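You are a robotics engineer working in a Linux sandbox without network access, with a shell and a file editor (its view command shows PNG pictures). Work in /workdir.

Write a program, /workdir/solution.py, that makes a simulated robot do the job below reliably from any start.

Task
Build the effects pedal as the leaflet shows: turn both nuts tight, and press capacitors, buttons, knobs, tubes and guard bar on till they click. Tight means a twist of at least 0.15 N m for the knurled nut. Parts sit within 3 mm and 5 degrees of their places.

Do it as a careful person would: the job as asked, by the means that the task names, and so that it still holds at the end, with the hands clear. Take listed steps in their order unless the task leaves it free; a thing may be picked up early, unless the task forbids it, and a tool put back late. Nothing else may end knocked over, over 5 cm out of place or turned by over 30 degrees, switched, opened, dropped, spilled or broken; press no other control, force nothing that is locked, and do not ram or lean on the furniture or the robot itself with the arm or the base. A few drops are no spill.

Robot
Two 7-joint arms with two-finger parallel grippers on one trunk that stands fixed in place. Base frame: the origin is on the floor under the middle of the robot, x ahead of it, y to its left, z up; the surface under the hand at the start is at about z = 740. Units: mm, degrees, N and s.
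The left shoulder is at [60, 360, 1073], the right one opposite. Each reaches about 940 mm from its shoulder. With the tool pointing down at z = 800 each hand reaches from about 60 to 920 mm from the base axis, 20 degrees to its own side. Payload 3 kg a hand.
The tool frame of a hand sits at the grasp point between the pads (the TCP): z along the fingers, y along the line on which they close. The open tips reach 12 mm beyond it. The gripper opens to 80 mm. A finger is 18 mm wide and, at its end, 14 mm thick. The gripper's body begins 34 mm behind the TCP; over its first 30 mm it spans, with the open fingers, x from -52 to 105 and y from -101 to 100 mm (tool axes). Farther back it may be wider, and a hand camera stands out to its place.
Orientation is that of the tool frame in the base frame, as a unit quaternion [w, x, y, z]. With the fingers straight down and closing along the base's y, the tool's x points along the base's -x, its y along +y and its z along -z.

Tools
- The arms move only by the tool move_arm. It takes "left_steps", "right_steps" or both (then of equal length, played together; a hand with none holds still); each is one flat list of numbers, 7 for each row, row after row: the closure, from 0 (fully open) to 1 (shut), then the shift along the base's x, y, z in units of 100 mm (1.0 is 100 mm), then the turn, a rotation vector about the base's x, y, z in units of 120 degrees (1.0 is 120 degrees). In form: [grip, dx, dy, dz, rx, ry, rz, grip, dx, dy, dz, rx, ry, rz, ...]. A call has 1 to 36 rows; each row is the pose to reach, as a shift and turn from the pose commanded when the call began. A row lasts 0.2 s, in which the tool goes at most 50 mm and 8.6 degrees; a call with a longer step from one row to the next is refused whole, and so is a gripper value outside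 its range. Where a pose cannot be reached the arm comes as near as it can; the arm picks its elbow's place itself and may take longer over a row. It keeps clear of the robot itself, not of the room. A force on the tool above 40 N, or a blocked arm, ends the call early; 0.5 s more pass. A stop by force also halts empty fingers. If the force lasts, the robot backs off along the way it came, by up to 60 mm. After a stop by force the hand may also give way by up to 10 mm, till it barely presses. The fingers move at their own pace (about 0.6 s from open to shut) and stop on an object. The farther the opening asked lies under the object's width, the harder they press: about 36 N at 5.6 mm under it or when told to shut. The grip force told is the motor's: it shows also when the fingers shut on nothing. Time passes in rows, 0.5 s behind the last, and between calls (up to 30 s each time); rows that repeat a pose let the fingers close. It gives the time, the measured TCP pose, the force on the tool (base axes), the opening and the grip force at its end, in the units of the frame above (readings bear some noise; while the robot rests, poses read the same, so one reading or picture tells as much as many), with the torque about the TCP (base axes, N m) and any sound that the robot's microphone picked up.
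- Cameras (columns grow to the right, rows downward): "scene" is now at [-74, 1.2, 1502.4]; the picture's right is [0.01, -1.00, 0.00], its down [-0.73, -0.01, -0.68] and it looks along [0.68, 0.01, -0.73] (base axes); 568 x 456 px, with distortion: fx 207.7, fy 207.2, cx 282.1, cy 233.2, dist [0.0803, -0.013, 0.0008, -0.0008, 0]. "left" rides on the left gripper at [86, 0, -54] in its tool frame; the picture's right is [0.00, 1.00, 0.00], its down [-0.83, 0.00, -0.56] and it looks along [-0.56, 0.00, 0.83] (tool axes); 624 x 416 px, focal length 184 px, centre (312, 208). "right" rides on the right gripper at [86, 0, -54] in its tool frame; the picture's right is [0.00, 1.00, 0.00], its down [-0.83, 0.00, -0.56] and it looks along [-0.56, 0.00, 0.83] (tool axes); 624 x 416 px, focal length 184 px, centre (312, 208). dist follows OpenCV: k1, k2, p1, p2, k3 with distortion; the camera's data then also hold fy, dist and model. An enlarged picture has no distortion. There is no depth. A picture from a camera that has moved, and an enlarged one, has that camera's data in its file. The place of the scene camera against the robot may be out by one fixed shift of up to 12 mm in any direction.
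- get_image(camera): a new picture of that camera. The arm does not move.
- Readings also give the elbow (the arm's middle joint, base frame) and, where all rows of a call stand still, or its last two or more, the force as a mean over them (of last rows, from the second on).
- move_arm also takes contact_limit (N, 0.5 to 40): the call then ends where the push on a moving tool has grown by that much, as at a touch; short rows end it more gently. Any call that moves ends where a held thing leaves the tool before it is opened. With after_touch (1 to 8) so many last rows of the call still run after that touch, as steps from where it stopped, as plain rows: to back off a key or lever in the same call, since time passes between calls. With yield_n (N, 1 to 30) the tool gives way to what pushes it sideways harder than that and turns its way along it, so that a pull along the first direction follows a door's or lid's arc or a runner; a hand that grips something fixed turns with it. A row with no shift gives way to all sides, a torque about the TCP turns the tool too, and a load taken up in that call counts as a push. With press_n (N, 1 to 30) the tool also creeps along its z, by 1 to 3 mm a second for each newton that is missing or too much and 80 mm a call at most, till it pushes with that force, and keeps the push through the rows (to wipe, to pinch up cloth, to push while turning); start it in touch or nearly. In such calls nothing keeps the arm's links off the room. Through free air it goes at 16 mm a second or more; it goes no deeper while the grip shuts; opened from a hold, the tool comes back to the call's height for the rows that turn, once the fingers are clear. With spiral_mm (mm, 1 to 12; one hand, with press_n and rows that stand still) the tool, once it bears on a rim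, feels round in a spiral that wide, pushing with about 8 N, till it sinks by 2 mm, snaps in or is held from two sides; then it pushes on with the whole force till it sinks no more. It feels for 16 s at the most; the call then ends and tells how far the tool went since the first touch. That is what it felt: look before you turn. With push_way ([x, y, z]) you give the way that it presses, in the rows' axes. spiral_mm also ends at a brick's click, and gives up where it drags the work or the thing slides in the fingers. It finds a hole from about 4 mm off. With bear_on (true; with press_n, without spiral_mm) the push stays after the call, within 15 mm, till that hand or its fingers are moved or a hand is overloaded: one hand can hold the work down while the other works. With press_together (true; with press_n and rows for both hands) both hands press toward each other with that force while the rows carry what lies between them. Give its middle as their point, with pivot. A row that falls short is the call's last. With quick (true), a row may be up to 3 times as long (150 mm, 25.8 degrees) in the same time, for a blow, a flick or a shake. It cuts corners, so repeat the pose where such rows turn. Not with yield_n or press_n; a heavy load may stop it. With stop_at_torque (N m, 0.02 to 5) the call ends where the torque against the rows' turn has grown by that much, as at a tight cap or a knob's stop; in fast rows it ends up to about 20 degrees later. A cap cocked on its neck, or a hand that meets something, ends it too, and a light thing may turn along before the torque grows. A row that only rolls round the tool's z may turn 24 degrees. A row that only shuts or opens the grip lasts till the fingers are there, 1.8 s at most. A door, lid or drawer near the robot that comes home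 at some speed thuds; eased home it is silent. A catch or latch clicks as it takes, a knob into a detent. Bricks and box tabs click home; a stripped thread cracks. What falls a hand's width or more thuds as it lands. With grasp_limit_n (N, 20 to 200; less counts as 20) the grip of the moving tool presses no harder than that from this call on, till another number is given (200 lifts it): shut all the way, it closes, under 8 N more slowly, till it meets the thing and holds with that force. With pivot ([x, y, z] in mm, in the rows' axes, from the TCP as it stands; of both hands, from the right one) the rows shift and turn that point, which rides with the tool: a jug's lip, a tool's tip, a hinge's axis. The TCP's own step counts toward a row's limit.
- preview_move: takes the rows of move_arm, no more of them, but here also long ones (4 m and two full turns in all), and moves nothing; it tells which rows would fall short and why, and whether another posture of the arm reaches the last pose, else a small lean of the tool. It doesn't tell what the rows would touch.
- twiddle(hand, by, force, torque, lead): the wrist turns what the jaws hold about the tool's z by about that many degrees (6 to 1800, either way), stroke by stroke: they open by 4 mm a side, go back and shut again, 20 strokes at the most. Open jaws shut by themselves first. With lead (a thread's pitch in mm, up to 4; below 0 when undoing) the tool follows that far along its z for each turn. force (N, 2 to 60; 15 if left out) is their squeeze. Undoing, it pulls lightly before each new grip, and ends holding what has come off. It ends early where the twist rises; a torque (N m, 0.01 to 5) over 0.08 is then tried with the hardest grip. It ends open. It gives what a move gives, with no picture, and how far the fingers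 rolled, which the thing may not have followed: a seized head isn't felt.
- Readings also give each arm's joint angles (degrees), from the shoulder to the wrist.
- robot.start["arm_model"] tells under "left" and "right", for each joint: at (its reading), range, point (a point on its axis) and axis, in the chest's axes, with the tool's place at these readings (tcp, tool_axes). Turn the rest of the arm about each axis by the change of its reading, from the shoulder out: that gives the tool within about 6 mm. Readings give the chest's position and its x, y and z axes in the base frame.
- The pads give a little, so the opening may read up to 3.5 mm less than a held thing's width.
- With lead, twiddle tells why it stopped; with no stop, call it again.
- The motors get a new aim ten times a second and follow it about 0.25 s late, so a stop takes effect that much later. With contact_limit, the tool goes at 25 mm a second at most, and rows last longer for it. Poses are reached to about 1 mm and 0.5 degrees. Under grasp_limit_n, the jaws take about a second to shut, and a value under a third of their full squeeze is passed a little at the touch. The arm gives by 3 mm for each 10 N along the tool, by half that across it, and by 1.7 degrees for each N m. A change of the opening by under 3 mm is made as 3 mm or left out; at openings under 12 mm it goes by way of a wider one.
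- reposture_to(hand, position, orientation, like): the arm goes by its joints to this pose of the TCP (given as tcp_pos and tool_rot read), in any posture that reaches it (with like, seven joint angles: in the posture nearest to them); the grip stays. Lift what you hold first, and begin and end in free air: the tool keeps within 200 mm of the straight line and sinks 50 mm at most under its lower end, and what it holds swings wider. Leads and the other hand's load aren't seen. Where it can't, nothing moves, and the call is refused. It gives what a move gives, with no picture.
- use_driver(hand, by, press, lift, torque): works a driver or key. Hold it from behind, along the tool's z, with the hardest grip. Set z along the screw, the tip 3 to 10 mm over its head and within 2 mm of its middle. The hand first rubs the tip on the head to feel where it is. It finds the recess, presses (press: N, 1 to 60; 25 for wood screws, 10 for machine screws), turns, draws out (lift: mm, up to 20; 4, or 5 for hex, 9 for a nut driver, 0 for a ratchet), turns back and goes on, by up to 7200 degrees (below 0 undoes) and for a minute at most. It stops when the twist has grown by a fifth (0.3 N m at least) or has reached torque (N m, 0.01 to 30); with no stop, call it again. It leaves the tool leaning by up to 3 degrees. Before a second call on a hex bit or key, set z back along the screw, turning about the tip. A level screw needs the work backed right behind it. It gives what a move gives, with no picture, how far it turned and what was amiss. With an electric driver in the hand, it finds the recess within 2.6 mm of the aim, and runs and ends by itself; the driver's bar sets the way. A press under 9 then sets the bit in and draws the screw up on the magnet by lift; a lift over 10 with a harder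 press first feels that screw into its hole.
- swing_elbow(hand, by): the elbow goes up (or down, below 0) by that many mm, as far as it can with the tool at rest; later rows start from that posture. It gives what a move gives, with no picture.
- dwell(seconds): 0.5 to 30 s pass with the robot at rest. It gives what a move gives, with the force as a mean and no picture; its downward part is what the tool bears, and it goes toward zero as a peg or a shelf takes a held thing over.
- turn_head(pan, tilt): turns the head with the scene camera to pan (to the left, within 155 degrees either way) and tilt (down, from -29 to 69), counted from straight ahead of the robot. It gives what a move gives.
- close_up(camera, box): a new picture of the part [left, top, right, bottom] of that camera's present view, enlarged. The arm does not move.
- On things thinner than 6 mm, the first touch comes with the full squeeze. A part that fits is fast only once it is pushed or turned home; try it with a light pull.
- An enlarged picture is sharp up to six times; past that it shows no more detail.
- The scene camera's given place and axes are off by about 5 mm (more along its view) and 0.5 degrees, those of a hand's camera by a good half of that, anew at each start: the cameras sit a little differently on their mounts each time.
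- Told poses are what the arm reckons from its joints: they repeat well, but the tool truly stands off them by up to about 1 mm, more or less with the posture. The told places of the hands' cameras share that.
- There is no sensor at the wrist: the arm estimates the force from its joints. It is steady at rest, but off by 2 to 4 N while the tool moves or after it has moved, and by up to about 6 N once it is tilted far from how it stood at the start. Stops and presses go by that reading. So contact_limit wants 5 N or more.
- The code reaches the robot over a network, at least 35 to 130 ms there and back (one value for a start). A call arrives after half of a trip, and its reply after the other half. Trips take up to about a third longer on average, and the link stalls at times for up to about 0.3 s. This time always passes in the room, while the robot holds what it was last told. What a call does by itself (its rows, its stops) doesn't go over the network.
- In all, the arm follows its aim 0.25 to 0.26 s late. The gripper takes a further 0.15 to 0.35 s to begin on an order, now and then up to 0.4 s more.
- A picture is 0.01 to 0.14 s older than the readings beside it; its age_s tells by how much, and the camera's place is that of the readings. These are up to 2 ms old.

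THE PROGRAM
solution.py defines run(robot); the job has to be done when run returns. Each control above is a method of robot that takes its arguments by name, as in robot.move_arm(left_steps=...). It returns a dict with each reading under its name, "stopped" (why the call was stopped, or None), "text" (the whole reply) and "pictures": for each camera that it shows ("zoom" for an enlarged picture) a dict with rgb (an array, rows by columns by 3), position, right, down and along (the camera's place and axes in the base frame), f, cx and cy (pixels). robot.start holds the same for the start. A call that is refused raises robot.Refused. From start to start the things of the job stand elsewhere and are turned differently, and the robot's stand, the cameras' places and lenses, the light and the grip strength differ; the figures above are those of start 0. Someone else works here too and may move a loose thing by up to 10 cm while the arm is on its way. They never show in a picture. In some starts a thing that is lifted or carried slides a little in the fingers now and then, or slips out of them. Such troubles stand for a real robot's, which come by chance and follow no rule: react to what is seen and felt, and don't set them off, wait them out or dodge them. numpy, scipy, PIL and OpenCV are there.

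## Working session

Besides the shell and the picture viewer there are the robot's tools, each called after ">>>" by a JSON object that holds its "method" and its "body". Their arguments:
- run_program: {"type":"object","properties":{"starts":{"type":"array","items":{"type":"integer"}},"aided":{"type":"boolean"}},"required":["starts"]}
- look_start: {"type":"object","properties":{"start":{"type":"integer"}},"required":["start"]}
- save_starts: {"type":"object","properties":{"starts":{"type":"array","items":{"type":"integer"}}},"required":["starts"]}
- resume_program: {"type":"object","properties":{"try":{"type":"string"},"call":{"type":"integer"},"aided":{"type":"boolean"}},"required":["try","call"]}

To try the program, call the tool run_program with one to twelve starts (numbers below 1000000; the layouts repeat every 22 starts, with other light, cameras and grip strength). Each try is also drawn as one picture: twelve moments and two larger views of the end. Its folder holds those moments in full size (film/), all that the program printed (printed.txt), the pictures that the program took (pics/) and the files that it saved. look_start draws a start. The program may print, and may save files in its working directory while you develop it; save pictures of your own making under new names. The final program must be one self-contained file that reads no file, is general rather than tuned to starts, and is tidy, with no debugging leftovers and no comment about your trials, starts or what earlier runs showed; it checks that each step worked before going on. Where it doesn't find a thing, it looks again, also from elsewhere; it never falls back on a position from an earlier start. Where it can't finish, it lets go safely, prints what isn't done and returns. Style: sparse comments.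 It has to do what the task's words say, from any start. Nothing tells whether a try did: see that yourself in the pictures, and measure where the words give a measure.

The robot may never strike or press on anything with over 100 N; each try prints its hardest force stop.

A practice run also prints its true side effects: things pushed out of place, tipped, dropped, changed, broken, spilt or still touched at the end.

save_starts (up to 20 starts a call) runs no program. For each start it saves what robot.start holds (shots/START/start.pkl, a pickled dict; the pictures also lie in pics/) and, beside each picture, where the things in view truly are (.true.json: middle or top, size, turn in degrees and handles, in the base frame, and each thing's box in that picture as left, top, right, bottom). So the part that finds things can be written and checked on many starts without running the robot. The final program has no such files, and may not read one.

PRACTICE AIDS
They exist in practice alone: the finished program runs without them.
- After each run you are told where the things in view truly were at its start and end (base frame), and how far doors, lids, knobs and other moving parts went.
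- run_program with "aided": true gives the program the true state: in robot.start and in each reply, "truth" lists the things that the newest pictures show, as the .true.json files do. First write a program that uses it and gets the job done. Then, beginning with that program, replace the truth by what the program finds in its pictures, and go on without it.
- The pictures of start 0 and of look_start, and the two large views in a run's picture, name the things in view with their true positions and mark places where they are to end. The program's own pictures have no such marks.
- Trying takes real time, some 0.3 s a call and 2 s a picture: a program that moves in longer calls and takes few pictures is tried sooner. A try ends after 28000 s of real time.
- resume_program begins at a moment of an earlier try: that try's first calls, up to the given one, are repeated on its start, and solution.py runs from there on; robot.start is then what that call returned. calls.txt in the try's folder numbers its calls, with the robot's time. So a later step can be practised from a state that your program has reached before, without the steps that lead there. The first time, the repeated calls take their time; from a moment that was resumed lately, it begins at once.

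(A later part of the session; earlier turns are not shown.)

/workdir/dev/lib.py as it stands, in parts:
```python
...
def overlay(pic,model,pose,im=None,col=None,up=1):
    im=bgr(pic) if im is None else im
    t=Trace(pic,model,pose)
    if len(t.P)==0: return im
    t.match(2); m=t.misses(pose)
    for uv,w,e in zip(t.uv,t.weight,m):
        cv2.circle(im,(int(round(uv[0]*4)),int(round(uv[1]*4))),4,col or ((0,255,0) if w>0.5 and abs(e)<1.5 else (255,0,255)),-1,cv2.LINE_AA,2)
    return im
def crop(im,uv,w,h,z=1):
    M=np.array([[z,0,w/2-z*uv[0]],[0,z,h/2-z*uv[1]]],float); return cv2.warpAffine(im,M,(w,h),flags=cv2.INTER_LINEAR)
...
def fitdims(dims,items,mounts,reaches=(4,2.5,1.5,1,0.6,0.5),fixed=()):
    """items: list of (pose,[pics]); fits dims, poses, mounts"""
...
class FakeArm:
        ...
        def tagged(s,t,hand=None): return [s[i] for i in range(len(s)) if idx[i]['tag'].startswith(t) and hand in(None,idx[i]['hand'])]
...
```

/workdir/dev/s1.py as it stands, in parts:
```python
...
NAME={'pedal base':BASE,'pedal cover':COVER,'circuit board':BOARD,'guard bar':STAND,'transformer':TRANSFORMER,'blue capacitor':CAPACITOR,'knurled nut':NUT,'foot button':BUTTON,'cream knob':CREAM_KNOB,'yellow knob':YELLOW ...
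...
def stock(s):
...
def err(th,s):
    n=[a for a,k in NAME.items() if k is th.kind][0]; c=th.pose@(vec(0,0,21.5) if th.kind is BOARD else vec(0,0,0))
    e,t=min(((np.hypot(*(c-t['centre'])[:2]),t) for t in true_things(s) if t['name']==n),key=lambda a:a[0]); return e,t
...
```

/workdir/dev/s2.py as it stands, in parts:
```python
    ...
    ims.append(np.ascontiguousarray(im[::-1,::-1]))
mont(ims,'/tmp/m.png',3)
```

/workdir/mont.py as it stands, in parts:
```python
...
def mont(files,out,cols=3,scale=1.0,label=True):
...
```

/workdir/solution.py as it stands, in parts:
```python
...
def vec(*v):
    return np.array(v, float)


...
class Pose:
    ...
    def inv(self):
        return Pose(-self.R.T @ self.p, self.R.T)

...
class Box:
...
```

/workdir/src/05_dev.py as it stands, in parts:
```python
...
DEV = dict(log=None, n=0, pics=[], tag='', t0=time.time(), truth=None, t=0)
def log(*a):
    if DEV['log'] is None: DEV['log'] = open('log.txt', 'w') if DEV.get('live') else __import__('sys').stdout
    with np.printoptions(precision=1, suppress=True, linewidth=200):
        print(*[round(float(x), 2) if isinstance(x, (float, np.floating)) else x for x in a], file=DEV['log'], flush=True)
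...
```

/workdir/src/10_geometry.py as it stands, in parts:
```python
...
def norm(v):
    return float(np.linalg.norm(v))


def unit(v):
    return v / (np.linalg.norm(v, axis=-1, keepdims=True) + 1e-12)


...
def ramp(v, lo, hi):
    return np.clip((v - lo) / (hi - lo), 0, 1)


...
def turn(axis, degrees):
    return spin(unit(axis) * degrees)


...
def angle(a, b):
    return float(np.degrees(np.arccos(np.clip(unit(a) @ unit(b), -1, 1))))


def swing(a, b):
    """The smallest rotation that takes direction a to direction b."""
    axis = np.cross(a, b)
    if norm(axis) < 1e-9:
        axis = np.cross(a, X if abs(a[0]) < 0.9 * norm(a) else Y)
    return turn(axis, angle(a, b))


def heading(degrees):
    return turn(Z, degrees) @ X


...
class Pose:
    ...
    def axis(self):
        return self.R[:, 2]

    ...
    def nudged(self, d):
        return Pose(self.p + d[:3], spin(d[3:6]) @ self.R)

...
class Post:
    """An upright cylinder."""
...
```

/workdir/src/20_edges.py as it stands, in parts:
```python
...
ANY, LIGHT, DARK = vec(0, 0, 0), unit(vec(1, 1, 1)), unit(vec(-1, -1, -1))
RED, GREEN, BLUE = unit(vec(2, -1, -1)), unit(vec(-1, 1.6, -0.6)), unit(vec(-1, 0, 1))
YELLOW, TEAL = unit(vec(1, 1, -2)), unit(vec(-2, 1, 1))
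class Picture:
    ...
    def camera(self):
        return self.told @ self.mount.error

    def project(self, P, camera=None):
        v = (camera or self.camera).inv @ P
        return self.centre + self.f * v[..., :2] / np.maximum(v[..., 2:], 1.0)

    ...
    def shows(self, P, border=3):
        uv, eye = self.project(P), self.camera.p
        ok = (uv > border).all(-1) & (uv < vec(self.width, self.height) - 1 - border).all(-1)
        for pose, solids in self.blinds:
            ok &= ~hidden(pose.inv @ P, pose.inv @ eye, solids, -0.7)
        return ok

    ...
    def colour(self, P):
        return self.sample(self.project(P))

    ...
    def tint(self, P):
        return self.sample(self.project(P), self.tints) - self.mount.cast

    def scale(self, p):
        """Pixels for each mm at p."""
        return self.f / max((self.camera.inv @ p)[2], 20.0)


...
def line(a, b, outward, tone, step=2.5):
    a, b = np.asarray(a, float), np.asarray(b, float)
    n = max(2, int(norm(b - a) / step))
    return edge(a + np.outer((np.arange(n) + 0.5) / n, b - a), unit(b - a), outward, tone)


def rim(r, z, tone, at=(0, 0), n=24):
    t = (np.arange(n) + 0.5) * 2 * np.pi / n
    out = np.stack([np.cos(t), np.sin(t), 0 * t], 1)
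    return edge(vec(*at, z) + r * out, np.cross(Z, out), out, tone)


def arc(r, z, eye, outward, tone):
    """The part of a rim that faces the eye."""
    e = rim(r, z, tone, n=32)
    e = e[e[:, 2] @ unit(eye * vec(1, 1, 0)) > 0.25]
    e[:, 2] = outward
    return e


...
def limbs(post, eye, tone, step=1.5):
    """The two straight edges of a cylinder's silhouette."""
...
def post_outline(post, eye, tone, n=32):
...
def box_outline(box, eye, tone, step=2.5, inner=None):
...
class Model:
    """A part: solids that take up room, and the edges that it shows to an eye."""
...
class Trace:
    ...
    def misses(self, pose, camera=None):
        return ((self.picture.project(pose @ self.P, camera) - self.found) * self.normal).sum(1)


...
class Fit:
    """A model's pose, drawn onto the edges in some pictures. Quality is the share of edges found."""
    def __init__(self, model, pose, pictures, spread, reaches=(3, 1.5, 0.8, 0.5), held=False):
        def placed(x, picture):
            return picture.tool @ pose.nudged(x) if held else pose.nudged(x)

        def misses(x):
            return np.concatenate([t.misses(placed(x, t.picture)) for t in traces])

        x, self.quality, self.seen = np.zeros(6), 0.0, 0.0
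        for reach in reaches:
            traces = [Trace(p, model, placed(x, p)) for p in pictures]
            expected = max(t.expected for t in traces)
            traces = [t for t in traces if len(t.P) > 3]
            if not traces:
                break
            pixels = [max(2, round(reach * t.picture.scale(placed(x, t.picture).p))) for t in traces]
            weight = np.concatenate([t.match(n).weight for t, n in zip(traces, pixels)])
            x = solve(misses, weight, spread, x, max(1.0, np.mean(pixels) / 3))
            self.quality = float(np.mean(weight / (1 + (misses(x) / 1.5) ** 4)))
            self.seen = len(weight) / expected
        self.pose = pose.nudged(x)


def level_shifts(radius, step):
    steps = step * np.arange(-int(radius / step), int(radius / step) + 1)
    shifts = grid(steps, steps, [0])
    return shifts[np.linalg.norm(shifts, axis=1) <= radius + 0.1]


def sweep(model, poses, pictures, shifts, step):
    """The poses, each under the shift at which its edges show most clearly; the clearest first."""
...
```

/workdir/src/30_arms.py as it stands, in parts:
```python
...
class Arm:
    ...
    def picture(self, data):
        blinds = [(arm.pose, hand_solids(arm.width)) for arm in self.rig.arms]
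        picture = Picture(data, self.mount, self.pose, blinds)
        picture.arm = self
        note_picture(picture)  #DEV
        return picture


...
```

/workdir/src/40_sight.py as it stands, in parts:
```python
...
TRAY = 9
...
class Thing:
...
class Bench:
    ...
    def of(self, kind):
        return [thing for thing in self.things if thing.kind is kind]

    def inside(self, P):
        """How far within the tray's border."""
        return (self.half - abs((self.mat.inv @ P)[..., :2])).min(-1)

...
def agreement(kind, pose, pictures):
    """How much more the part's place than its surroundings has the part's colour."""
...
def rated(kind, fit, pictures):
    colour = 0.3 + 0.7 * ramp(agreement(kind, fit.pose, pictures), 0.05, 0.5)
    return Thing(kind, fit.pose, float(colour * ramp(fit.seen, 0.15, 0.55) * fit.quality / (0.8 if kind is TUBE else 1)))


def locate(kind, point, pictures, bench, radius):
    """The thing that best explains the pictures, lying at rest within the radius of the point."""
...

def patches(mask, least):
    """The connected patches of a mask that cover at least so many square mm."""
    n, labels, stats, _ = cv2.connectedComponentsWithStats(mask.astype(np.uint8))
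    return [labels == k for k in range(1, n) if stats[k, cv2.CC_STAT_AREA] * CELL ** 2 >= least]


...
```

```bash
cd /workdir; python3 - <<'E'
s=open('src/20_edges.py').read()
s=s.replace('''            self.quality = float(np.mean(weight / (1 + (misses(x) / 1.5) ** 4)))
''','''            slack = np.concatenate([[max(1.5, 0.3 * n / reach)] * len(t.P) for t, n in zip(traces, pixels)])
            self.quality = float(np.mean(weight / (1 + (misses(x) / slack) ** 4)))
''')
open('src/20_edges.py','w').write(s)
s=open('src/40_sight.py').read()
s=s.replace("ramp(agreement(kind, fit.pose, pictures), 0.05, 0.5)","ramp(agreement(kind, fit.pose, pictures), 0.05, 0.7 if kind is STAND else 0.5)")
s=s.replace('''def patches(''','''def flipped(pose):
    return pose @ Pose(R=turn(X, 180))


def at_rest(kind, pose, bench):
    """The nearest pose in which the part lies flat."""
    ups = [(s * R[2], height) for R, height in kind.rests for s in SIDES]
    if kind.round:
        ups = [(np.sign(pose.axis[2]) * Z, kind.half), (unit(pose.R[2] * vec(1, 1, 0)), kind.radius)]
    up, height = max(ups, key=lambda rest: pose.R[2] @ rest[0])
    floor = bench.level - TRAY * (pose.p[2] - height < bench.level - TRAY / 2)
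    return Pose((*pose.p[:2], floor + height), swing(pose.R @ up, Z) @ pose.R)


def refine(thing, pictures, bench, radius=8):
    """The thing as close pictures show it: flat on the bench, unless a tilt explains them clearly better."""
    kind = thing.kind

    def fitted(pose, spread, reaches=(2.5, 1.5, 0.9, 0.6)):
        return rated(kind, Fit(kind, pose, pictures, spread, reaches), pictures)

    def best(things):
        return max(things, key=lambda t: t.score)

    free = (5, 5, 5, 15, 15, 15)
    starts = [sweep(kind, [thing.pose], pictures, level_shifts(radius, 2), 2)[0]]
    if not kind.big:
        starts.append(locate(kind, thing.pose.p, pictures, bench, radius).pose)
    if kind is TUBE:
        starts += [sweep(kind, [flipped(pose)], pictures, level_shifts(8, 1.5), 1.5)[0] for pose in starts]
    loose = best([fitted(pose, free) for pose in starts])
    if kind is BOARD:
        return loose
    flat = fitted(at_rest(kind, loose.pose, bench), (4, 4, 0.4, 1, 1, 8), (1.5, 0.9, 0.6))
    if not kind.big and (flat.score < 0.8 or abs(bench.inside(flat.pose.p)) < kind.size):
        tilts = [loose.pose.nudged(np.r_[0, 0, 0, 22 * heading(a)]) for a in range(0, 360, 60)]
        loose = best([loose] + [fitted(pose, free, (3, 2, 1.3, 0.9, 0.6)) for pose in tilts])
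    return loose if loose.score > flat.score + 0.06 else flat


def top_marks(thing, picture):
    """How much the end that the picture shows suggests that the part's z points to its top; None if no end shows."""
    kind, pose = thing.kind, thing.pose
    facing = unit(picture.camera.p - pose.p) @ pose.axis
    face = np.sign(facing) * kind.half
    middle, ring = (pose @ np.concatenate([rim(r, face, ANY)[:, 0] for r in radii])
                    for radii in ((0.8, 1.6, 2.4), (kind.radius - 3.5, kind.radius - 2)))
    if (picture.camera.p - middle[0]) @ pose.axis * np.sign(facing) < 0.25 * norm(picture.camera.p - pose.p):
        return None
    if picture.shows(middle).mean() < 0.9:
        return None
    if kind is CAPACITOR:
        return np.sign(facing) * (1 - 2 * float(kind.cue(picture.tint(middle)).mean()))
    inner, outer = (np.log(picture.colour(P).mean(1) + 4) for P in (middle, ring))
    log('bore', kind.name, np.median(outer) - np.percentile(inner, 30), inner.std(), outer.std())  #DEV
    return np.sign(facing) * (1 - 2 * float(ramp(np.median(outer) - np.percentile(inner, 30), 0.03, 0.2)))


def patches(''')
open('src/40_sight.py','w').write(s)
E
cat > dev/s3.py <<'E'
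from s1 import *
import io
DEV['log']=io.StringIO()
for s in map(int,sys.argv[1:]):
    L,B,bench,views=stock(s); t0=time.time(); C=L.tagged('close'); o=[]; bad=[]
    for i in range(0,len(C)-1,2):
        x,y=map(float,C[i].tag.split()[-2:]); k=[k for n,k in NAME.items() if n in C[i].tag][0]
        th=min(bench.of(k),key=lambda t:np.hypot(t.pose.p[0]-x,t.pose.p[1]-y),default=None)
        if th is None or np.hypot(th.pose.p[0]-x,th.pose.p[1]-y)>20: continue
        a,b=[refine(th,[p],bench) for p in C[i:i+2]]; e,t=err(a,s)
        tilt=angle(a.pose.axis,Z); da=angle(a.pose.axis,b.pose.axis); da=da if k is TUBE else min(da,180-da)
        tm=[top_marks(u,p) for u,p in zip((a,Thing(k,b.pose if b.pose.axis@a.pose.axis>0 else flipped(b.pose))),C[i:i+2])] if k.round and k not in(NUT,TUBE) else []
        line_=f"{k.name[:5]} {a.score:.2f},{b.score:.2f} d{norm(a.pose.p-b.pose.p):.1f} a{da:.0f} e{e:.1f} z{a.pose.p[2]-t['centre'][2]:.1f} t{min(tilt,180-tilt):.0f}/{t['tilt']} "+','.join('-' if v is None else f'{v:.1f}' for v in tm)
        if min(a.score,b.score)<.7 or norm(a.pose.p-b.pose.p)>1.3 or da>3 or e>1.6 or (t['tilt']>3 and k not in(TUBE,BOARD)): bad.append(f'[{C[i].id}] '+line_)
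    print(s,'%.0fs'%(time.time()-t0),'\n   '+'\n   '.join(bad))
open('/tmp/bore%s.txt'%sys.argv[1],'w').write(DEV['log'].getvalue())
E
cd dev; export OMP_NUM_THREADS=1 OPENBLAS_NUM_THREADS=1; (python3 s3.py 0 1 2 3 8 & python3 s3.py 9 10 13 17 18; wait); cat /tmp/bore*.txt | awk '{k=$2; v=($3=="knob")?$4:$3; printf "%s:%s ", substr(k,1,2), v}'
```

```text
9 5s 
   [9] capac 0.94,0.96 d4.5 a3 e3.4 z-5.7 t89/90 -,-1.0
   [11] capac 0.87,0.94 d3.2 a1 e1.1 z-0.1 t90/90 -,-1.0
   [13] trans 0.60,0.61 d2.6 a2 e1.5 z-1.7 t2/0 
   [28] tube 0.77,0.45 d2.2 a2 e3.2 z-7.1 t88/92 
   [32] nut 0.85,0.72 d1.8 a2 e1.4 z-1.3 t2/0 
   [34] butto 0.26,0.24 d0.4 a1 e1.3 z0.2 t1/0 1.0,1.0
   [38] butto 0.27,0.24 d0.8 a1 e1.2 z0.3 t1/0 1.0,1.0
   [42] tube 0.78,0.44 d19.7 a172 e6.7 z-8.6 t90/92 
   [46] cream 0.72,0.83 d3.2 a3 e1.8 z0.5 t0/0 1.0,1.0
10 4s 
   [9] nut 0.88,0.69 d0.7 a0 e1.2 z-0.1 t0/0 
   [11] butto 0.25,0.23 d0.6 a1 e0.9 z0.3 t1/0 1.0,1.0
   [13] capac 0.94,0.76 d3.0 a4 e3.2 z-3.9 t88/90 -,1.0
   [15] cream 0.83,0.84 d4.1 a3 e1.0 z0.5 t0/0 1.0,1.0
   [19] trans 0.63,0.60 d0.3 a1 e1.2 z-0.2 t1/0 
   [32] tube 0.39,0.63 d5.7 a2 e5.1 z-8.6 t90/92 
   [36] teal  0.94,0.97 d1.5 a1 e1.3 z-1.0 t87/86 -,-1.0
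   [38] yello 0.89,0.95 d1.4 a2 e2.7 z-2.0 t3/0 1.0,1.0
   [40] capac 0.52,0.95 d6.2 a2 e1.7 z-0.0 t90/90 1.0,1.0
   [44] butto 0.24,0.25 d0.5 a1 e0.9 z0.2 t1/0 0.9,1.0
   [46] tube 0.74,0.52 d14.6 a172 e4.0 z-5.8 t89/92 
13 4s 
   [9] capac 0.96,0.95 d2.3 a2 e1.8 z-2.5 t87/90 1.0,-
   [26] yello 0.83,0.91 d1.4 a5 e1.0 z1.6 t3/0 0.9,1.0
   [28] stand 0.87,0.87 d0.5 a1 e1.7 z-34.0 t0/0 
   [30] butto 0.26,0.24 d1.0 a1 e1.9 z0.2 t1/0 1.0,0.8
   [32] trans 0.60,0.54 d1.4 a2 e2.5 z-0.3 t1/0 
   [34] cream 0.83,0.75 d3.1 a16 e1.1 z6.1 t75/86 -,1.0
   [36] nut 0.83,0.62 d0.9 a0 e2.6 z-0.0 t0/0 
   [38] teal  0.75,0.82 d0.5 a0 e1.8 z0.4 t1/0 0.9,1.0
   [40] tube 0.69,0.79 d10.5 a178 e5.5 z-8.6 t90/92 
   [42] capac 0.98,0.95 d1.7 a1 e2.9 z-2.2 t90/90 1.0,-
   [44] tube 0.85,0.89 d3.6 a178 e3.0 z2.5 t90/92 
   [46] butto 0.28,0.25 d0.4 a1 e1.7 z0.2 t1/0 0.9,1.0
17 4s 
   [9] trans 0.64,0.67 d3.1 a1 e1.9 z-0.3 t1/0 
   [11] capac 0.77,0.94 d2.5 a1 e2.6 z-2.0 t89/90 -,-
   [26] capac 0.97,0.93 d2.7 a1 e2.4 z-3.6 t88/90 -,-1.0
   [30] tube 0.67,0.28 d4.9 a3 e2.0 z-4.7 t87/92 
   [34] butto 0.25,0.23 d0.3 a1 e0.6 z0.2 t1/0 1.0,1.0
   [36] cream 0.89,0.84 d2.7 a5 e0.7 z3.1 t4/0 1.0,1.0
   [38] nut 0.79,0.79 d1.9 a7 e0.2 z0.5 t30/32 
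   [40] nut 0.83,0.84 d3.1 a1 e1.1 z-0.1 t0/0 
   [42] tube 0.98,0.56 d3.2 a2 e2.7 z-4.0 t87/92 
   [44] butto 0.54,0.66 d7.3 a27 e2.7 z3.5 t25/0 1.0,1.0
   [46] yello 0.90,0.85 d2.5 a4 e0.5 z2.8 t4/0 0.9,1.0
18 4s 
   [11] cover 0.81,0.75 d1.3 a1 e0.1 z-21.9 t0/0 
   [13] trans 0.66,0.65 d8.2 a30 e3.3 z-0.8 t28/29 
   [24] yello 0.81,0.95 d2.3 a6 e1.3 z4.2 t6/0 1.0,1.0
   [26] nut 0.90,0.69 d0.7 a1 e0.6 z-0.2 t0/0 
   [30] butto 0.38,0.30 d2.7 a4 e0.9 z2.5 t4/0 0.9,1.0
   [32] butto 0.26,0.25 d1.1 a1 e0.8 z0.2 t1/0 1.0,1.0
   [34] cream 0.87,0.97 d3.2 a5 e0.5 z0.6 t0/0 1.0,1.0
   [36] capac 0.86,0.96 d3.0 a0 e1.3 z-2.6 t90/90 -1.0,-
   [38] capac 0.96,0.93 d2.6 a1 e0.7 z-1.0 t89/90 -,-1.0
   [40] teal  0.93,0.91 d1.0 a4 e1.8 z-0.1 t6/0 0.9,1.0
   [44] tube 0.96,0.45 d3.8 a2 e3.5 z-4.8 t88/92 
   [46] tube 0.95,0.30 d3.8 a1 e3.9 z-5.4 t89/92 
0 5s 
   [9] capac 0.84,0.92 d3.6 a0 e2.0 z-3.3 t90/90 -1.0,-
   [24] butto 0.25,0.25 d0.6 a1 e0.7 z0.3 t0/0 1.0,0.8
   [26] nut 0.83,0.71 d2.0 a1 e0.7 z-0.1 t0/0 
   [28] teal  0.79,0.92 d2.5 a1 e3.3 z-2.1 t86/86 -1.0,-1.0
   [30] nut 0.87,0.70 d0.5 a3 e0.8 z-0.1 t0/0 
   [34] yello 0.71,0.44 d4.3 a44 e4.8 z1.2 t45/0 1.0,0.9
   [36] tube 0.68,0.67 d4.2 a175 e3.8 z-4.6 t88/92 
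   [38] cream 0.94,0.94 d1.6 a6 e1.1 z3.5 t4/0 1.0,1.0
   [40] butto 0.57,0.39 d4.2 a31 e1.4 z0.4 t30/0 1.0,1.0
   [42] tube 0.98,0.80 d5.6 a2 e3.7 z-9.8 t86/92 
   [44] trans 0.62,0.66 d2.8 a6 e2.1 z-2.4 t4/0 
   [46] capac 0.93,0.81 d2.4 a4 e3.6 z-3.5 t89/90 -1.0,-1.0
1 4s 
   [9] tube 0.23,0.88 d13.0 a175 e2.8 z-8.6 t90/92 
   [11] cream 0.93,0.90 d5.7 a6 e1.9 z3.9 t8/0 1.0,1.0
   [13] trans 0.52,0.58 d3.5 a5 e2.2 z-1.8 t1/0 
   [17] capac 0.78,0.75 d0.8 a1 e0.8 z-0.0 t90/90 -,1.0
   [34] capac 0.95,0.90 d3.4 a6 e3.3 z-4.9 t83/90 -,-1.0
   [38] tube 0.84,0.40 d1.5 a6 e0.9 z0.4 t86/92 
   [42] teal  0.81,0.77 d7.4 a4 e0.9 z0.4 t0/0 1.0,1.0
   [44] butto 0.53,0.45 d3.2 a90 e2.8 z-2.1 t0/0 1.0,1.0
   [46] butto 0.66,0.70 d2.7 a4 e2.4 z-3.1 t88/90 -,-0.1
2 4s 
   [9] trans 0.45,0.62 d3.0 a1 e0.8 z-0.0 t0/0 
   [11] capac 0.73,0.80 d5.5 a4 e7.2 z-7.7 t87/90 -,1.0
   [15] cover 0.16,0.18 d0.3 a1 e3.0 z-22.9 t1/0 
   [26] nut 0.83,0.62 d1.3 a0 e0.8 z-0.0 t0/0 
   [28] capac 0.98,0.93 d3.0 a1 e1.5 z-2.7 t88/90 1.0,-
   [30] stand 0.87,0.84 d3.1 a1 e0.9 z-30.9 t1/0 
   [32] yello 0.92,0.81 d2.3 a3 e0.6 z2.7 t3/0 1.0,1.0
   [34] nut 0.81,0.64 d1.2 a0 e0.8 z0.0 t0/0 
   [38] butto 0.28,0.29 d2.8 a19 e4.1 z0.2 t4/27 1.0,1.0
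   [40] cream 0.80,0.88 d1.7 a2 e1.3 z0.5 t0/0 1.0,1.0
   [42] butto 0.26,0.24 d0.9 a1 e0.4 z0.3 t0/0 0.6,1.0
   [44] tube 0.59,0.87 d3.6 a4 e3.7 z-3.9 t87/92 
   [46] tube 0.81,0.65 d6.4 a1 e5.5 z-8.6 t90/92 
3 4s 
   [9] capac 0.93,0.81 d2.1 a4 e1.9 z-3.7 t89/90 -,1.0
   [11] nut 0.75,0.67 d0.9 a0 e1.3 z-0.0 t0/0 
   [26] tube 0.59,0.57 d9.0 a18 e8.3 z2.6 t73/92 
   [32] cream 0.81,0.70 d6.4 a7 e2.2 z6.3 t84/90 -,1.0
   [34] butto 0.25,0.23 d0.6 a1 e1.4 z0.3 t1/0 0.8,1.0
   [36] butto 0.26,0.25 d0.9 a1 e1.4 z0.2 t1/0 1.0,1.0
   [38] trans 0.67,0.63 d2.7 a0 e1.3 z-2.4 t1/0 
   [42] tube 1.02,0.94 d4.8 a5 e6.5 z-5.5 t90/92 
   [44] capac 0.83,0.81 d5.0 a1 e2.5 z-3.4 t90/90 -1.0,-
8 4s 
   [9] tube 0.49,0.50 d12.6 a4 e2.6 z-7.3 t88/92 
   [11] teal  0.77,0.77 d1.9 a1 e0.3 z-1.2 t1/0 1.0,1.0
   [13] capac 0.98,0.91 d4.3 a5 e0.9 z-2.5 t88/90 1.0,-
   [15] trans 0.54,0.61 d2.3 a5 e1.5 z-3.5 t4/0 
   [30] capac 0.40,0.55 d0.9 a1 e1.2 z0.9 t1/0 1.0,1.0
   [32] cream 0.81,0.66 d3.0 a83 e1.6 z0.5 t0/0 1.0,1.0
   [34] butto 0.24,0.23 d0.8 a1 e1.2 z0.3 t1/0 0.9,0.3
   [36] nut 0.88,0.78 d1.1 a0 e1.6 z-0.1 t0/0 
   [42] tube 0.74,0.36 d8.8 a3 e2.0 z-8.6 t90/92 
   [46] butto 0.52,0.65 d3.2 a87 e1.4 z1.2 t86/0 1.0,-1.0
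bu:-0.0 bu:0.05 te:0.9 te:1.39 ye:0.03 ye:0.04 cr:0.02 cr:0.01 bu:-0.09 bu:0.01 cr:0.01 cr:0.01 ye:0.01 ye:0.02 te:0.03 te:0.02 bu:0.01 bu:0.43 bu:0.11 ye:0.01 ye:0.03 te:0.01 te:0.0 bu:-0.08 bu:0.01 cr:0.01 cr:0.01 bu:0.07 bu:0.0 cr:0.0 bu:0.05 bu:-0.02 bu:0.01 bu:-0.05 ye:0.02 ye:0.01 te:-0.0 te:0.01 cr:0.02 cr:1.17 bu:0.04 bu:0.09 ye:0.02 ye:0.02 bu:0.52 bu:0.02 bu:-0.03 bu:-0.01 te:-0.01 te:0.02 bu:0.03 bu:-0.01 ye:0.04 ye:0.0 cr:0.01 cr:0.01 bu:0.0 bu:0.02 cr:0.0 cr:-0.0 te:0.03 ye:0.02 ye:0.02 bu:0.04 bu:-0.03 ye:0.03 ye:-0.02 bu:0.02 bu:0.05 cr:0.01 te:0.04 te:0.01 bu:0.03 bu:-0.04 te:0.04 te:0.02 bu:-0.0 bu:-0.03 cr:0.02 cr:0.03 bu:-0.04 bu:-0.0 ye:0.04 ye:0.0 ye:0.03 ye:0.01 bu:0.04 bu:0.01 bu:0.01 bu:-0.02 cr:0.02 cr:0.01 te:0.04 te:-0.0 
```

```bash
cd /workdir/dev; cat > s4.py <<'E'
from s1 import *
import io,contextlib
def plain(tone):
    def make(d):
        post=Post(d['r'],(-d['h'],d['h'])); return Model([post],lambda eye:[post_outline(post,eye,tone)])
    return make
def nut(d):
    def edges(eye):
        side=post_outline(Post(d['r'],(-5,5)),eye,ANY,16)
        return [rim(d['t'],5,ANY,n=32),rim(d['i'],5,ANY),side[side[:,0,2]!=5]]
    return Model([Post(12,(-5,5))],edges)
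def trans(d):
    block=Box((-d['x'],d['x']),(-d['y'],d['y']),(-12,d['z'])); c=[(-d['bx'],-12),(d['bx'],-12),(d['bx'],d['bz']),(-d['bx'],d['bz'])]
    band=[line((a[0],d['b']*s,a[1]),(b[0],d['b']*s,b[1]),s*Y,YELLOW,2.13) for a,b in zip(c,np.roll(c,1,0)) for s in SIDES]
    def edges(eye):
        o=box_outline(block,eye,DARK,2.13); o2=box_outline(Box((-d['bx'],d['bx']),(-20,20),(-12,d['bz'])),eye,YELLOW,2.13)
        return [o[abs(o[:,0,1])>9],o2[abs(o2[:,0,1])<7.5]]+band
    return Model([block],edges)
def tube(d):
    def edges(eye):
        discs=[arc(d['mr'],z+d['mt']*s,eye,s*Z,LIGHT) for z in(-15.7,d['m2']) for s in SIDES]
        return discs+[limbs(Post(d['g'],(-18,16)),eye,ANY,2.5),limbs(Post(d['c'],(-12,8)),eye,DARK,2.5),limbs(Post(d['br'],(-26,-22.5)),eye,DARK,1),arc(d['br'],d['b0'],eye,-Z,DARK),arc(d['g0r'],d['g0'],eye,-Z,ANY),arc(d['g1r'],d['g1'],eye,Z,ANY)]
    return Model([],edges)
J={CAPACITOR:(plain(BLUE),dict(r=7,h=10)),BUTTON:(plain(DARK),dict(r=11.5,h=7.5)),TEAL_KNOB:(plain(TEAL),dict(r=9.3,h=8.5)),YELLOW_KNOB:(plain(YELLOW),dict(r=9.3,h=8.5)),CREAM_KNOB:(plain(ANY),dict(r=9.3,h=8.5)),NUT:(nut,dict(r=11.7,t=11.6,i=7)),TRANSFORMER:(trans,dict(x=15,y=20,z=12,b=8.3,bx=15,bz=12)),
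 TUBE:(tube,dict(mr=9.2,mt=.6,m2=10.8,g=10.3,c=6.6,br=6.4,b0=-25.7,g0r=10,g0=16.5,g1r=7,g1=24))}
items={k:[] for k in J}
for s in (0,1,8,10,13,17,18):
    L,B,bench,views=stock(s)
    for p in L.tagged('close'):
        x,y=map(float,p.tag.split()[-2:]); k=[k for n,k in NAME.items() if n in p.tag][0]
        th=min(bench.of(k),key=lambda t:np.hypot(t.pose.p[0]-x,t.pose.p[1]-y),default=None)
        if k not in J or th is None or np.hypot(th.pose.p[0]-x,th.pose.p[1]-y)>20 or bench.inside(th.pose.p)<k.size*.7: continue
        st=[at_rest(k,th.pose,bench)]; st+=[flipped(st[0])]*(k is TUBE)
        f=max((Fit(k,sweep(k,[a],[p],level_shifts(8,1),1.5)[0],[p],(3,3,.1,1,1,5),(1.5,1,.6)) for a in st),key=lambda f:f.quality)
        if f.quality>.5 and len(items[k])<14: items[k].append((J[k][0],f.pose,[p],[1,1,.15]+([2,2,2] if k is TUBE else [.3,.3,2])))
ims=[]
for k,it in items.items():
    with contextlib.redirect_stdout(io.StringIO()) as o: d,ps=fitdims(J[k][1],it,[],reaches=(1,.7,.5,.5))
    print(k.name,len(it),*o.getvalue().split('\n')[:2])
    if k is TUBE: print([round(angle(p.axis,Z),1) for p in ps])
    if k in(TUBE,TRANSFORMER):
        for i,pose in list(zip(it,ps))[:12 if k is TUBE else 6]:
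            p=i[2][0]; ims.append(crop(overlay(p,J[k][0](d),pose),p.project(pose.p),310,310,4.6/p.scale(pose.p)))
mont(ims,'/tmp/m.png',6)
E
python3 s4.py
```

```text
capacitor 14 reach 1 q 0.79; reach 0.7 q 0.8; reach 0.5 q 0.81; reach 0.5 q 0.81;  {'r': 6.85, 'h': 9.9}
button 14 reach 1 q 0.88; reach 0.7 q 0.89; reach 0.5 q 0.89; reach 0.5 q 0.88;  {'r': 11.44, 'h': 7.22}
teal knob 10 reach 1 q 0.76; reach 0.7 q 0.77; reach 0.5 q 0.77; reach 0.5 q 0.77;  {'r': 9.27, 'h': 8.15}
yellow knob 13 reach 1 q 0.77; reach 0.7 q 0.78; reach 0.5 q 0.78; reach 0.5 q 0.78;  {'r': 9.43, 'h': 7.83}
cream knob 8 reach 1 q 0.77; reach 0.7 q 0.82; reach 0.5 q 0.83; reach 0.5 q 0.83;  {'r': 9.48, 'h': 7.84}
nut 14 reach 1 q 0.76; reach 0.7 q 0.83; reach 0.5 q 0.84; reach 0.5 q 0.91;  {'r': 11.59, 't': 11.58, 'i': 6.86}
transformer 8 reach 1 q 0.77; reach 0.7 q 0.79; reach 0.5 q 0.79; reach 0.5 q 0.78;  {'x': 14.73, 'y': 19.79, 'z': 11.51, 'b': 8.76, 'bx': 15.09, 'bz': 12.23}
tube 14 reach 1 q 0.64; reach 0.7 q 0.7; reach 0.5 q 0.75; reach 0.5 q 0.77;  {'mr': 8.89, 'mt': 0.58, 'm2': 9.95, 'g': 10.59, 'c': 6.85, 'br': 6.44, 'b0': -25.26, 'g0r': 10.25, 'g0': 14.96, 'g1r': 6.46, 'g1': 23.57}
[91.7, 91.7, 89.5, 90.8, 90.0, 91.1, 88.1, 90.2, 91.7, 89.4, 88.6, 88.8, 92.6, 90.2]
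```

View /tmp/m.png

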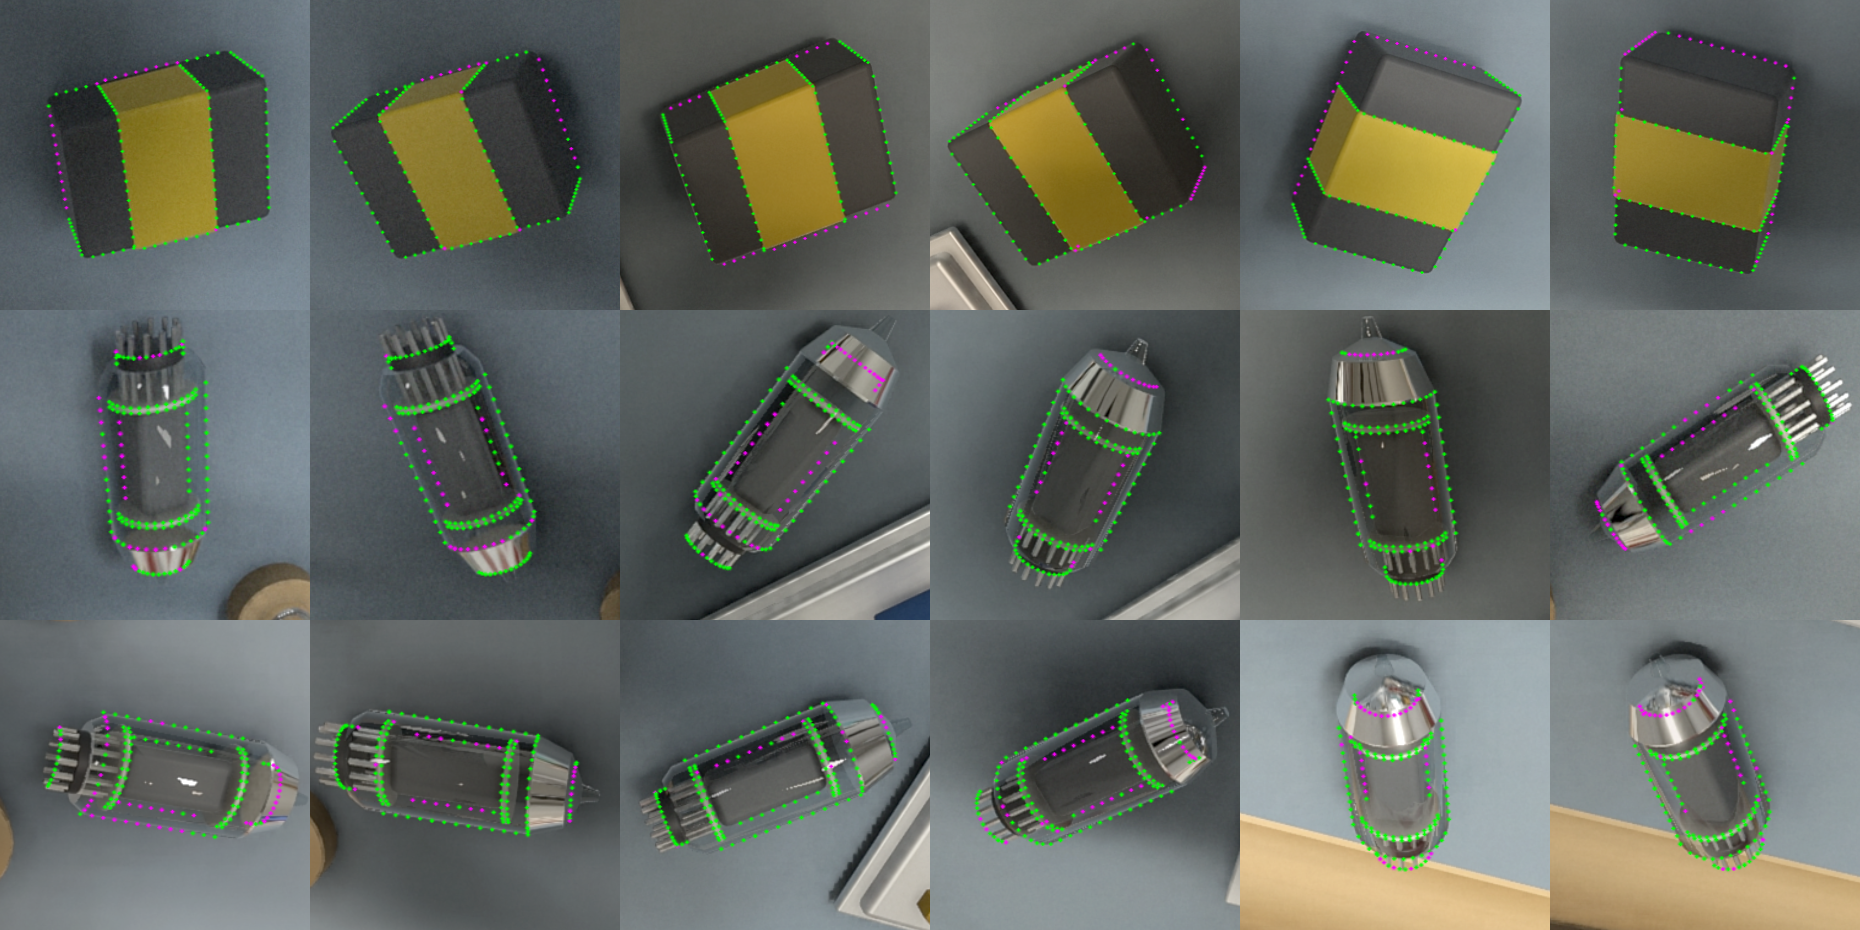

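```bash
cd /workdir/dev; cat > s5.py <<'E'
exec(open('s4.py').read().split('items={k')[0])
def stripes(pose,p):
    eye=pose.inv@p.camera.p; out=unit(eye*vec(1,1,0)); side=np.cross(Z,out)
    def rough(z0,z1,r):
        u=np.arange(-4.5,4.6,.3); P=np.array([[v*side+np.sqrt(r*r-v*v)*out+z*Z for v in u] for z in np.linspace(z0,z1,5)])
        g=np.log(p.colour(pose@P).mean(-1)+8).mean(0); return np.abs(g[4:]-g[:-4]).mean(),g.mean()
    a,b,c,d=rough(-21,-18,6),rough(-24.6,-23,6.4),rough(-29,-26.5,6),rough(-8,2,6.5)
    return a[0],b[0],c[0],b[1]-d[1]
M=tube(dict(mr=8.9,mt=.58,m2=9.95,g=10.5,c=6.8,br=6.44,b0=-25.3,g0r=10.1,g0=15.7,g1r=7,g1=23))
it=[]
for s in DATA:
    L,B,bench,views=stock(s)
    for p in L.tagged('close amp'):
        x,y=map(float,p.tag.split()[-2:]); th=min(bench.of(TUBE),key=lambda t:np.hypot(t.pose.p[0]-x,t.pose.p[1]-y))
        a=at_rest(TUBE,th.pose,bench)
        f=max((Fit(M,sweep(M,[a.nudged(np.r_[0,0,0,0,0,w]) for w in(-8,-4,0,4,8)],[p],level_shifts(9,1),1.2)[0],[p],(3,3,.3,1,1,5),(1.5,1,.6)) for a in(a,flipped(a))),key=lambda f:f.quality)
        o=Pose(f.pose@vec(0,0,-5.75),flipped(f.pose).R); g=Fit(M,o,[p],(3,3,.3,1,1,5),(1,.6))
        A,Bb=np.array(stripes(f.pose,p)),np.array(stripes(g.pose,p))
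        print(s,p.id,'%.2f %.2f'%(f.quality,g.quality),A,Bb,'facing %.1f'%(unit(p.camera.p-f.pose.p)@f.pose.axis))
        pose=f.pose if A[0]-A[1]>Bb[0]-Bb[1] else g.pose
        if bench.inside(pose.p)>20: it.append((tube,pose,[p],[1,1,.15,1.5,1.5,1.5]))
with contextlib.redirect_stdout(io.StringIO()) as o: d,ps=fitdims(dict(mr=8.9,mt=.58,m2=9.95,g=10.5,c=6.8,br=6.44,b0=-25.3,g0r=10.1,g0=15.7,g1r=7,g1=23),it[:22],[],reaches=(1,.7,.5,.5))
print(*o.getvalue().split('\n')[:2]);print([round(angle(p.axis,Z),1) for p in ps])
E
python3 s5.py
```

```text
0 36 0.83 0.67 [ 0.33  0.14  0.44 -0.64] [0.03 0.29 0.31 0.49] facing -0.4
0 37 0.84 0.62 [ 0.44  0.15  0.41 -0.48] [0.05 0.2  0.33 0.97] facing -0.3
0 42 0.77 0.67 [ 0.6   0.06  0.13 -0.23] [0.13 0.21 0.18 0.24] facing 0.3
0 43 0.80 0.77 [ 0.37  0.11  0.26 -0.44] [0.07 0.16 0.14 0.5 ] facing 0.3
1 9 0.71 0.71 [ 0.68  0.08  0.66 -0.65] [0.1  0.17 0.14 0.78] facing 0.1
1 10 0.74 0.69 [ 0.71  0.09  0.33 -0.1 ] [0.18 0.19 0.07 0.72] facing 0.4
1 38 0.69 0.65 [ 0.6   0.26  0.95 -0.62] [0.02 0.12 0.42 0.17] facing -0.6
1 39 0.86 0.72 [ 0.22  0.17  0.11 -0.71] [0.05 0.11 0.12 0.64] facing -0.3
2 44 0.69 0.65 [ 0.58  0.06  1.15 -0.74] [0.02 0.18 0.17 0.27] facing -0.6
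2 45 0.76 0.60 [ 0.55  0.06  0.88 -0.52] [0.02 0.11 0.17 0.88] facing -0.4
2 46 0.80 0.65 [ 0.48  0.07  0.8  -0.77] [0.01 0.21 0.21 0.53] facing -0.4
2 47 0.76 0.70 [ 0.4   0.14  0.29 -0.48] [0.18 0.24 0.12 0.5 ] facing 0.1
3 26 0.84 0.66 [ 0.63  0.15  0.62 -0.41] [0.07 0.11 0.15 0.19] facing -0.2
3 27 0.72 0.67 [ 1.16  0.17  0.25 -0.37] [0.08 0.25 0.17 0.17] facing 0.3
3 42 0.79 0.71 [ 0.57  0.18  0.36 -0.11] [0.1  0.2  0.15 0.33] facing 0.1
3 43 0.84 0.72 [ 0.34  0.13  0.84 -0.52] [0.04 0.19 0.14 0.67] facing -0.4
8 9 0.73 0.68 [ 0.7   0.09  0.25 -0.4 ] [0.07 0.26 0.11 0.39] facing 0.3
8 10 0.78 0.69 [ 0.58  0.08  0.19 -0.14] [0.09 0.23 0.11 0.73] facing 0.3
8 42 0.82 0.67 [ 0.94  0.19  0.39 -0.25] [0.14 0.35 0.5  0.28] facing 0.0
8 43 0.81 0.65 [ 0.59  0.1   1.08 -0.62] [0.03 0.23 0.32 0.44] facing -0.4
9 28 0.82 0.66 [ 0.22  0.15  0.24 -0.39] [0.18 0.06 0.08 0.68] facing -0.2
9 29 0.84 0.65 [ 0.08  0.13  0.13 -0.41] [0.08 0.09 0.08 0.76] facing -0.2
9 42 0.78 0.67 [ 0.32  0.12  0.43 -0.35] [0.07 0.19 0.1  1.11] facing -0.3
9 43 0.78 0.65 [ 0.6   0.04  1.18 -0.52] [0.01 0.2  0.25 0.61] facing -0.6
10 32 0.66 0.65 [ 0.64  0.13  0.86 -0.79] [0.03 0.06 0.12 0.35] facing -0.4
10 33 0.73 0.68 [ 0.75  0.06  0.31 -0.33] [0.1  0.24 0.18 0.62] facing 0.2
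10 46 0.84 0.68 [ 0.32  0.15  0.34 -0.35] [0.06 0.11 0.15 1.08] facing -0.2
10 47 0.80 0.66 [ 0.41  0.15  0.46 -0.46] [0.02 0.14 0.15 0.84] facing -0.4
13 40 0.82 0.70 [ 0.34  0.2   0.17 -0.62] [0.21 0.28 0.19 0.41] facing -0.0
13 41 0.70 0.66 [ 0.71  0.08  0.19 -0.04] [0.22 0.34 0.14 0.77] facing 0.4
13 44 0.71 0.72 [0.25 0.26 0.25 0.46] [ 0.09  0.12  0.12 -0.43] facing -0.8
13 45 0.71 0.75 [0.32 0.35 0.17 0.7 ] [ 0.17  0.18  0.13 -0.15] facing -0.7
17 30 0.83 0.66 [ 0.55  0.17  0.46 -0.44] [0.06 0.08 0.07 0.77] facing -0.2
17 31 0.81 0.63 [ 0.46  0.12  0.67 -0.47] [0.02 0.08 0.11 0.75] facing -0.4
17 42 0.81 0.64 [ 0.59  0.09  0.88 -0.59] [0.04 0.13 0.25 0.45] facing -0.4
17 43 0.82 0.65 [ 0.36  0.17  0.18 -0.41] [0.07 0.21 0.19 0.7 ] facing -0.1
18 44 0.78 0.65 [ 0.57  0.06  0.94 -0.83] [0.03 0.18 0.18 0.47] facing -0.4
18 45 0.80 0.66 [ 0.53  0.14  0.24 -0.52] [0.08 0.26 0.19 0.89] facing 0.0
18 46 0.75 0.65 [ 0.6   0.04  0.97 -0.76] [0.03 0.1  0.18 0.53] facing -0.4
18 47 0.80 0.62 [ 0.51  0.17  0.29 -0.52] [0.07 0.23 0.17 0.83] facing -0.0
reach 1 q 0.79; reach 0.7 q 0.82; reach 0.5 q 0.82; reach 0.5 q 0.82;  {'mr': 8.84, 'mt': 0.59, 'm2': 9.89, 'g': 10.61, 'c': 6.93, 'br': 6.42, 'b0': -25.31, 'g0r': 10.31, 'g0': 14.87, 'g1r': 7.97, 'g1': 22.53}
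[91.3, 91.2, 90.5, 91.2, 91.1, 91.2, 91.0, 90.6, 90.5, 90.4, 90.9, 91.2, 91.0, 91.6, 91.9, 90.4, 91.1, 91.2, 88.6, 91.4, 91.7, 91.5]
```

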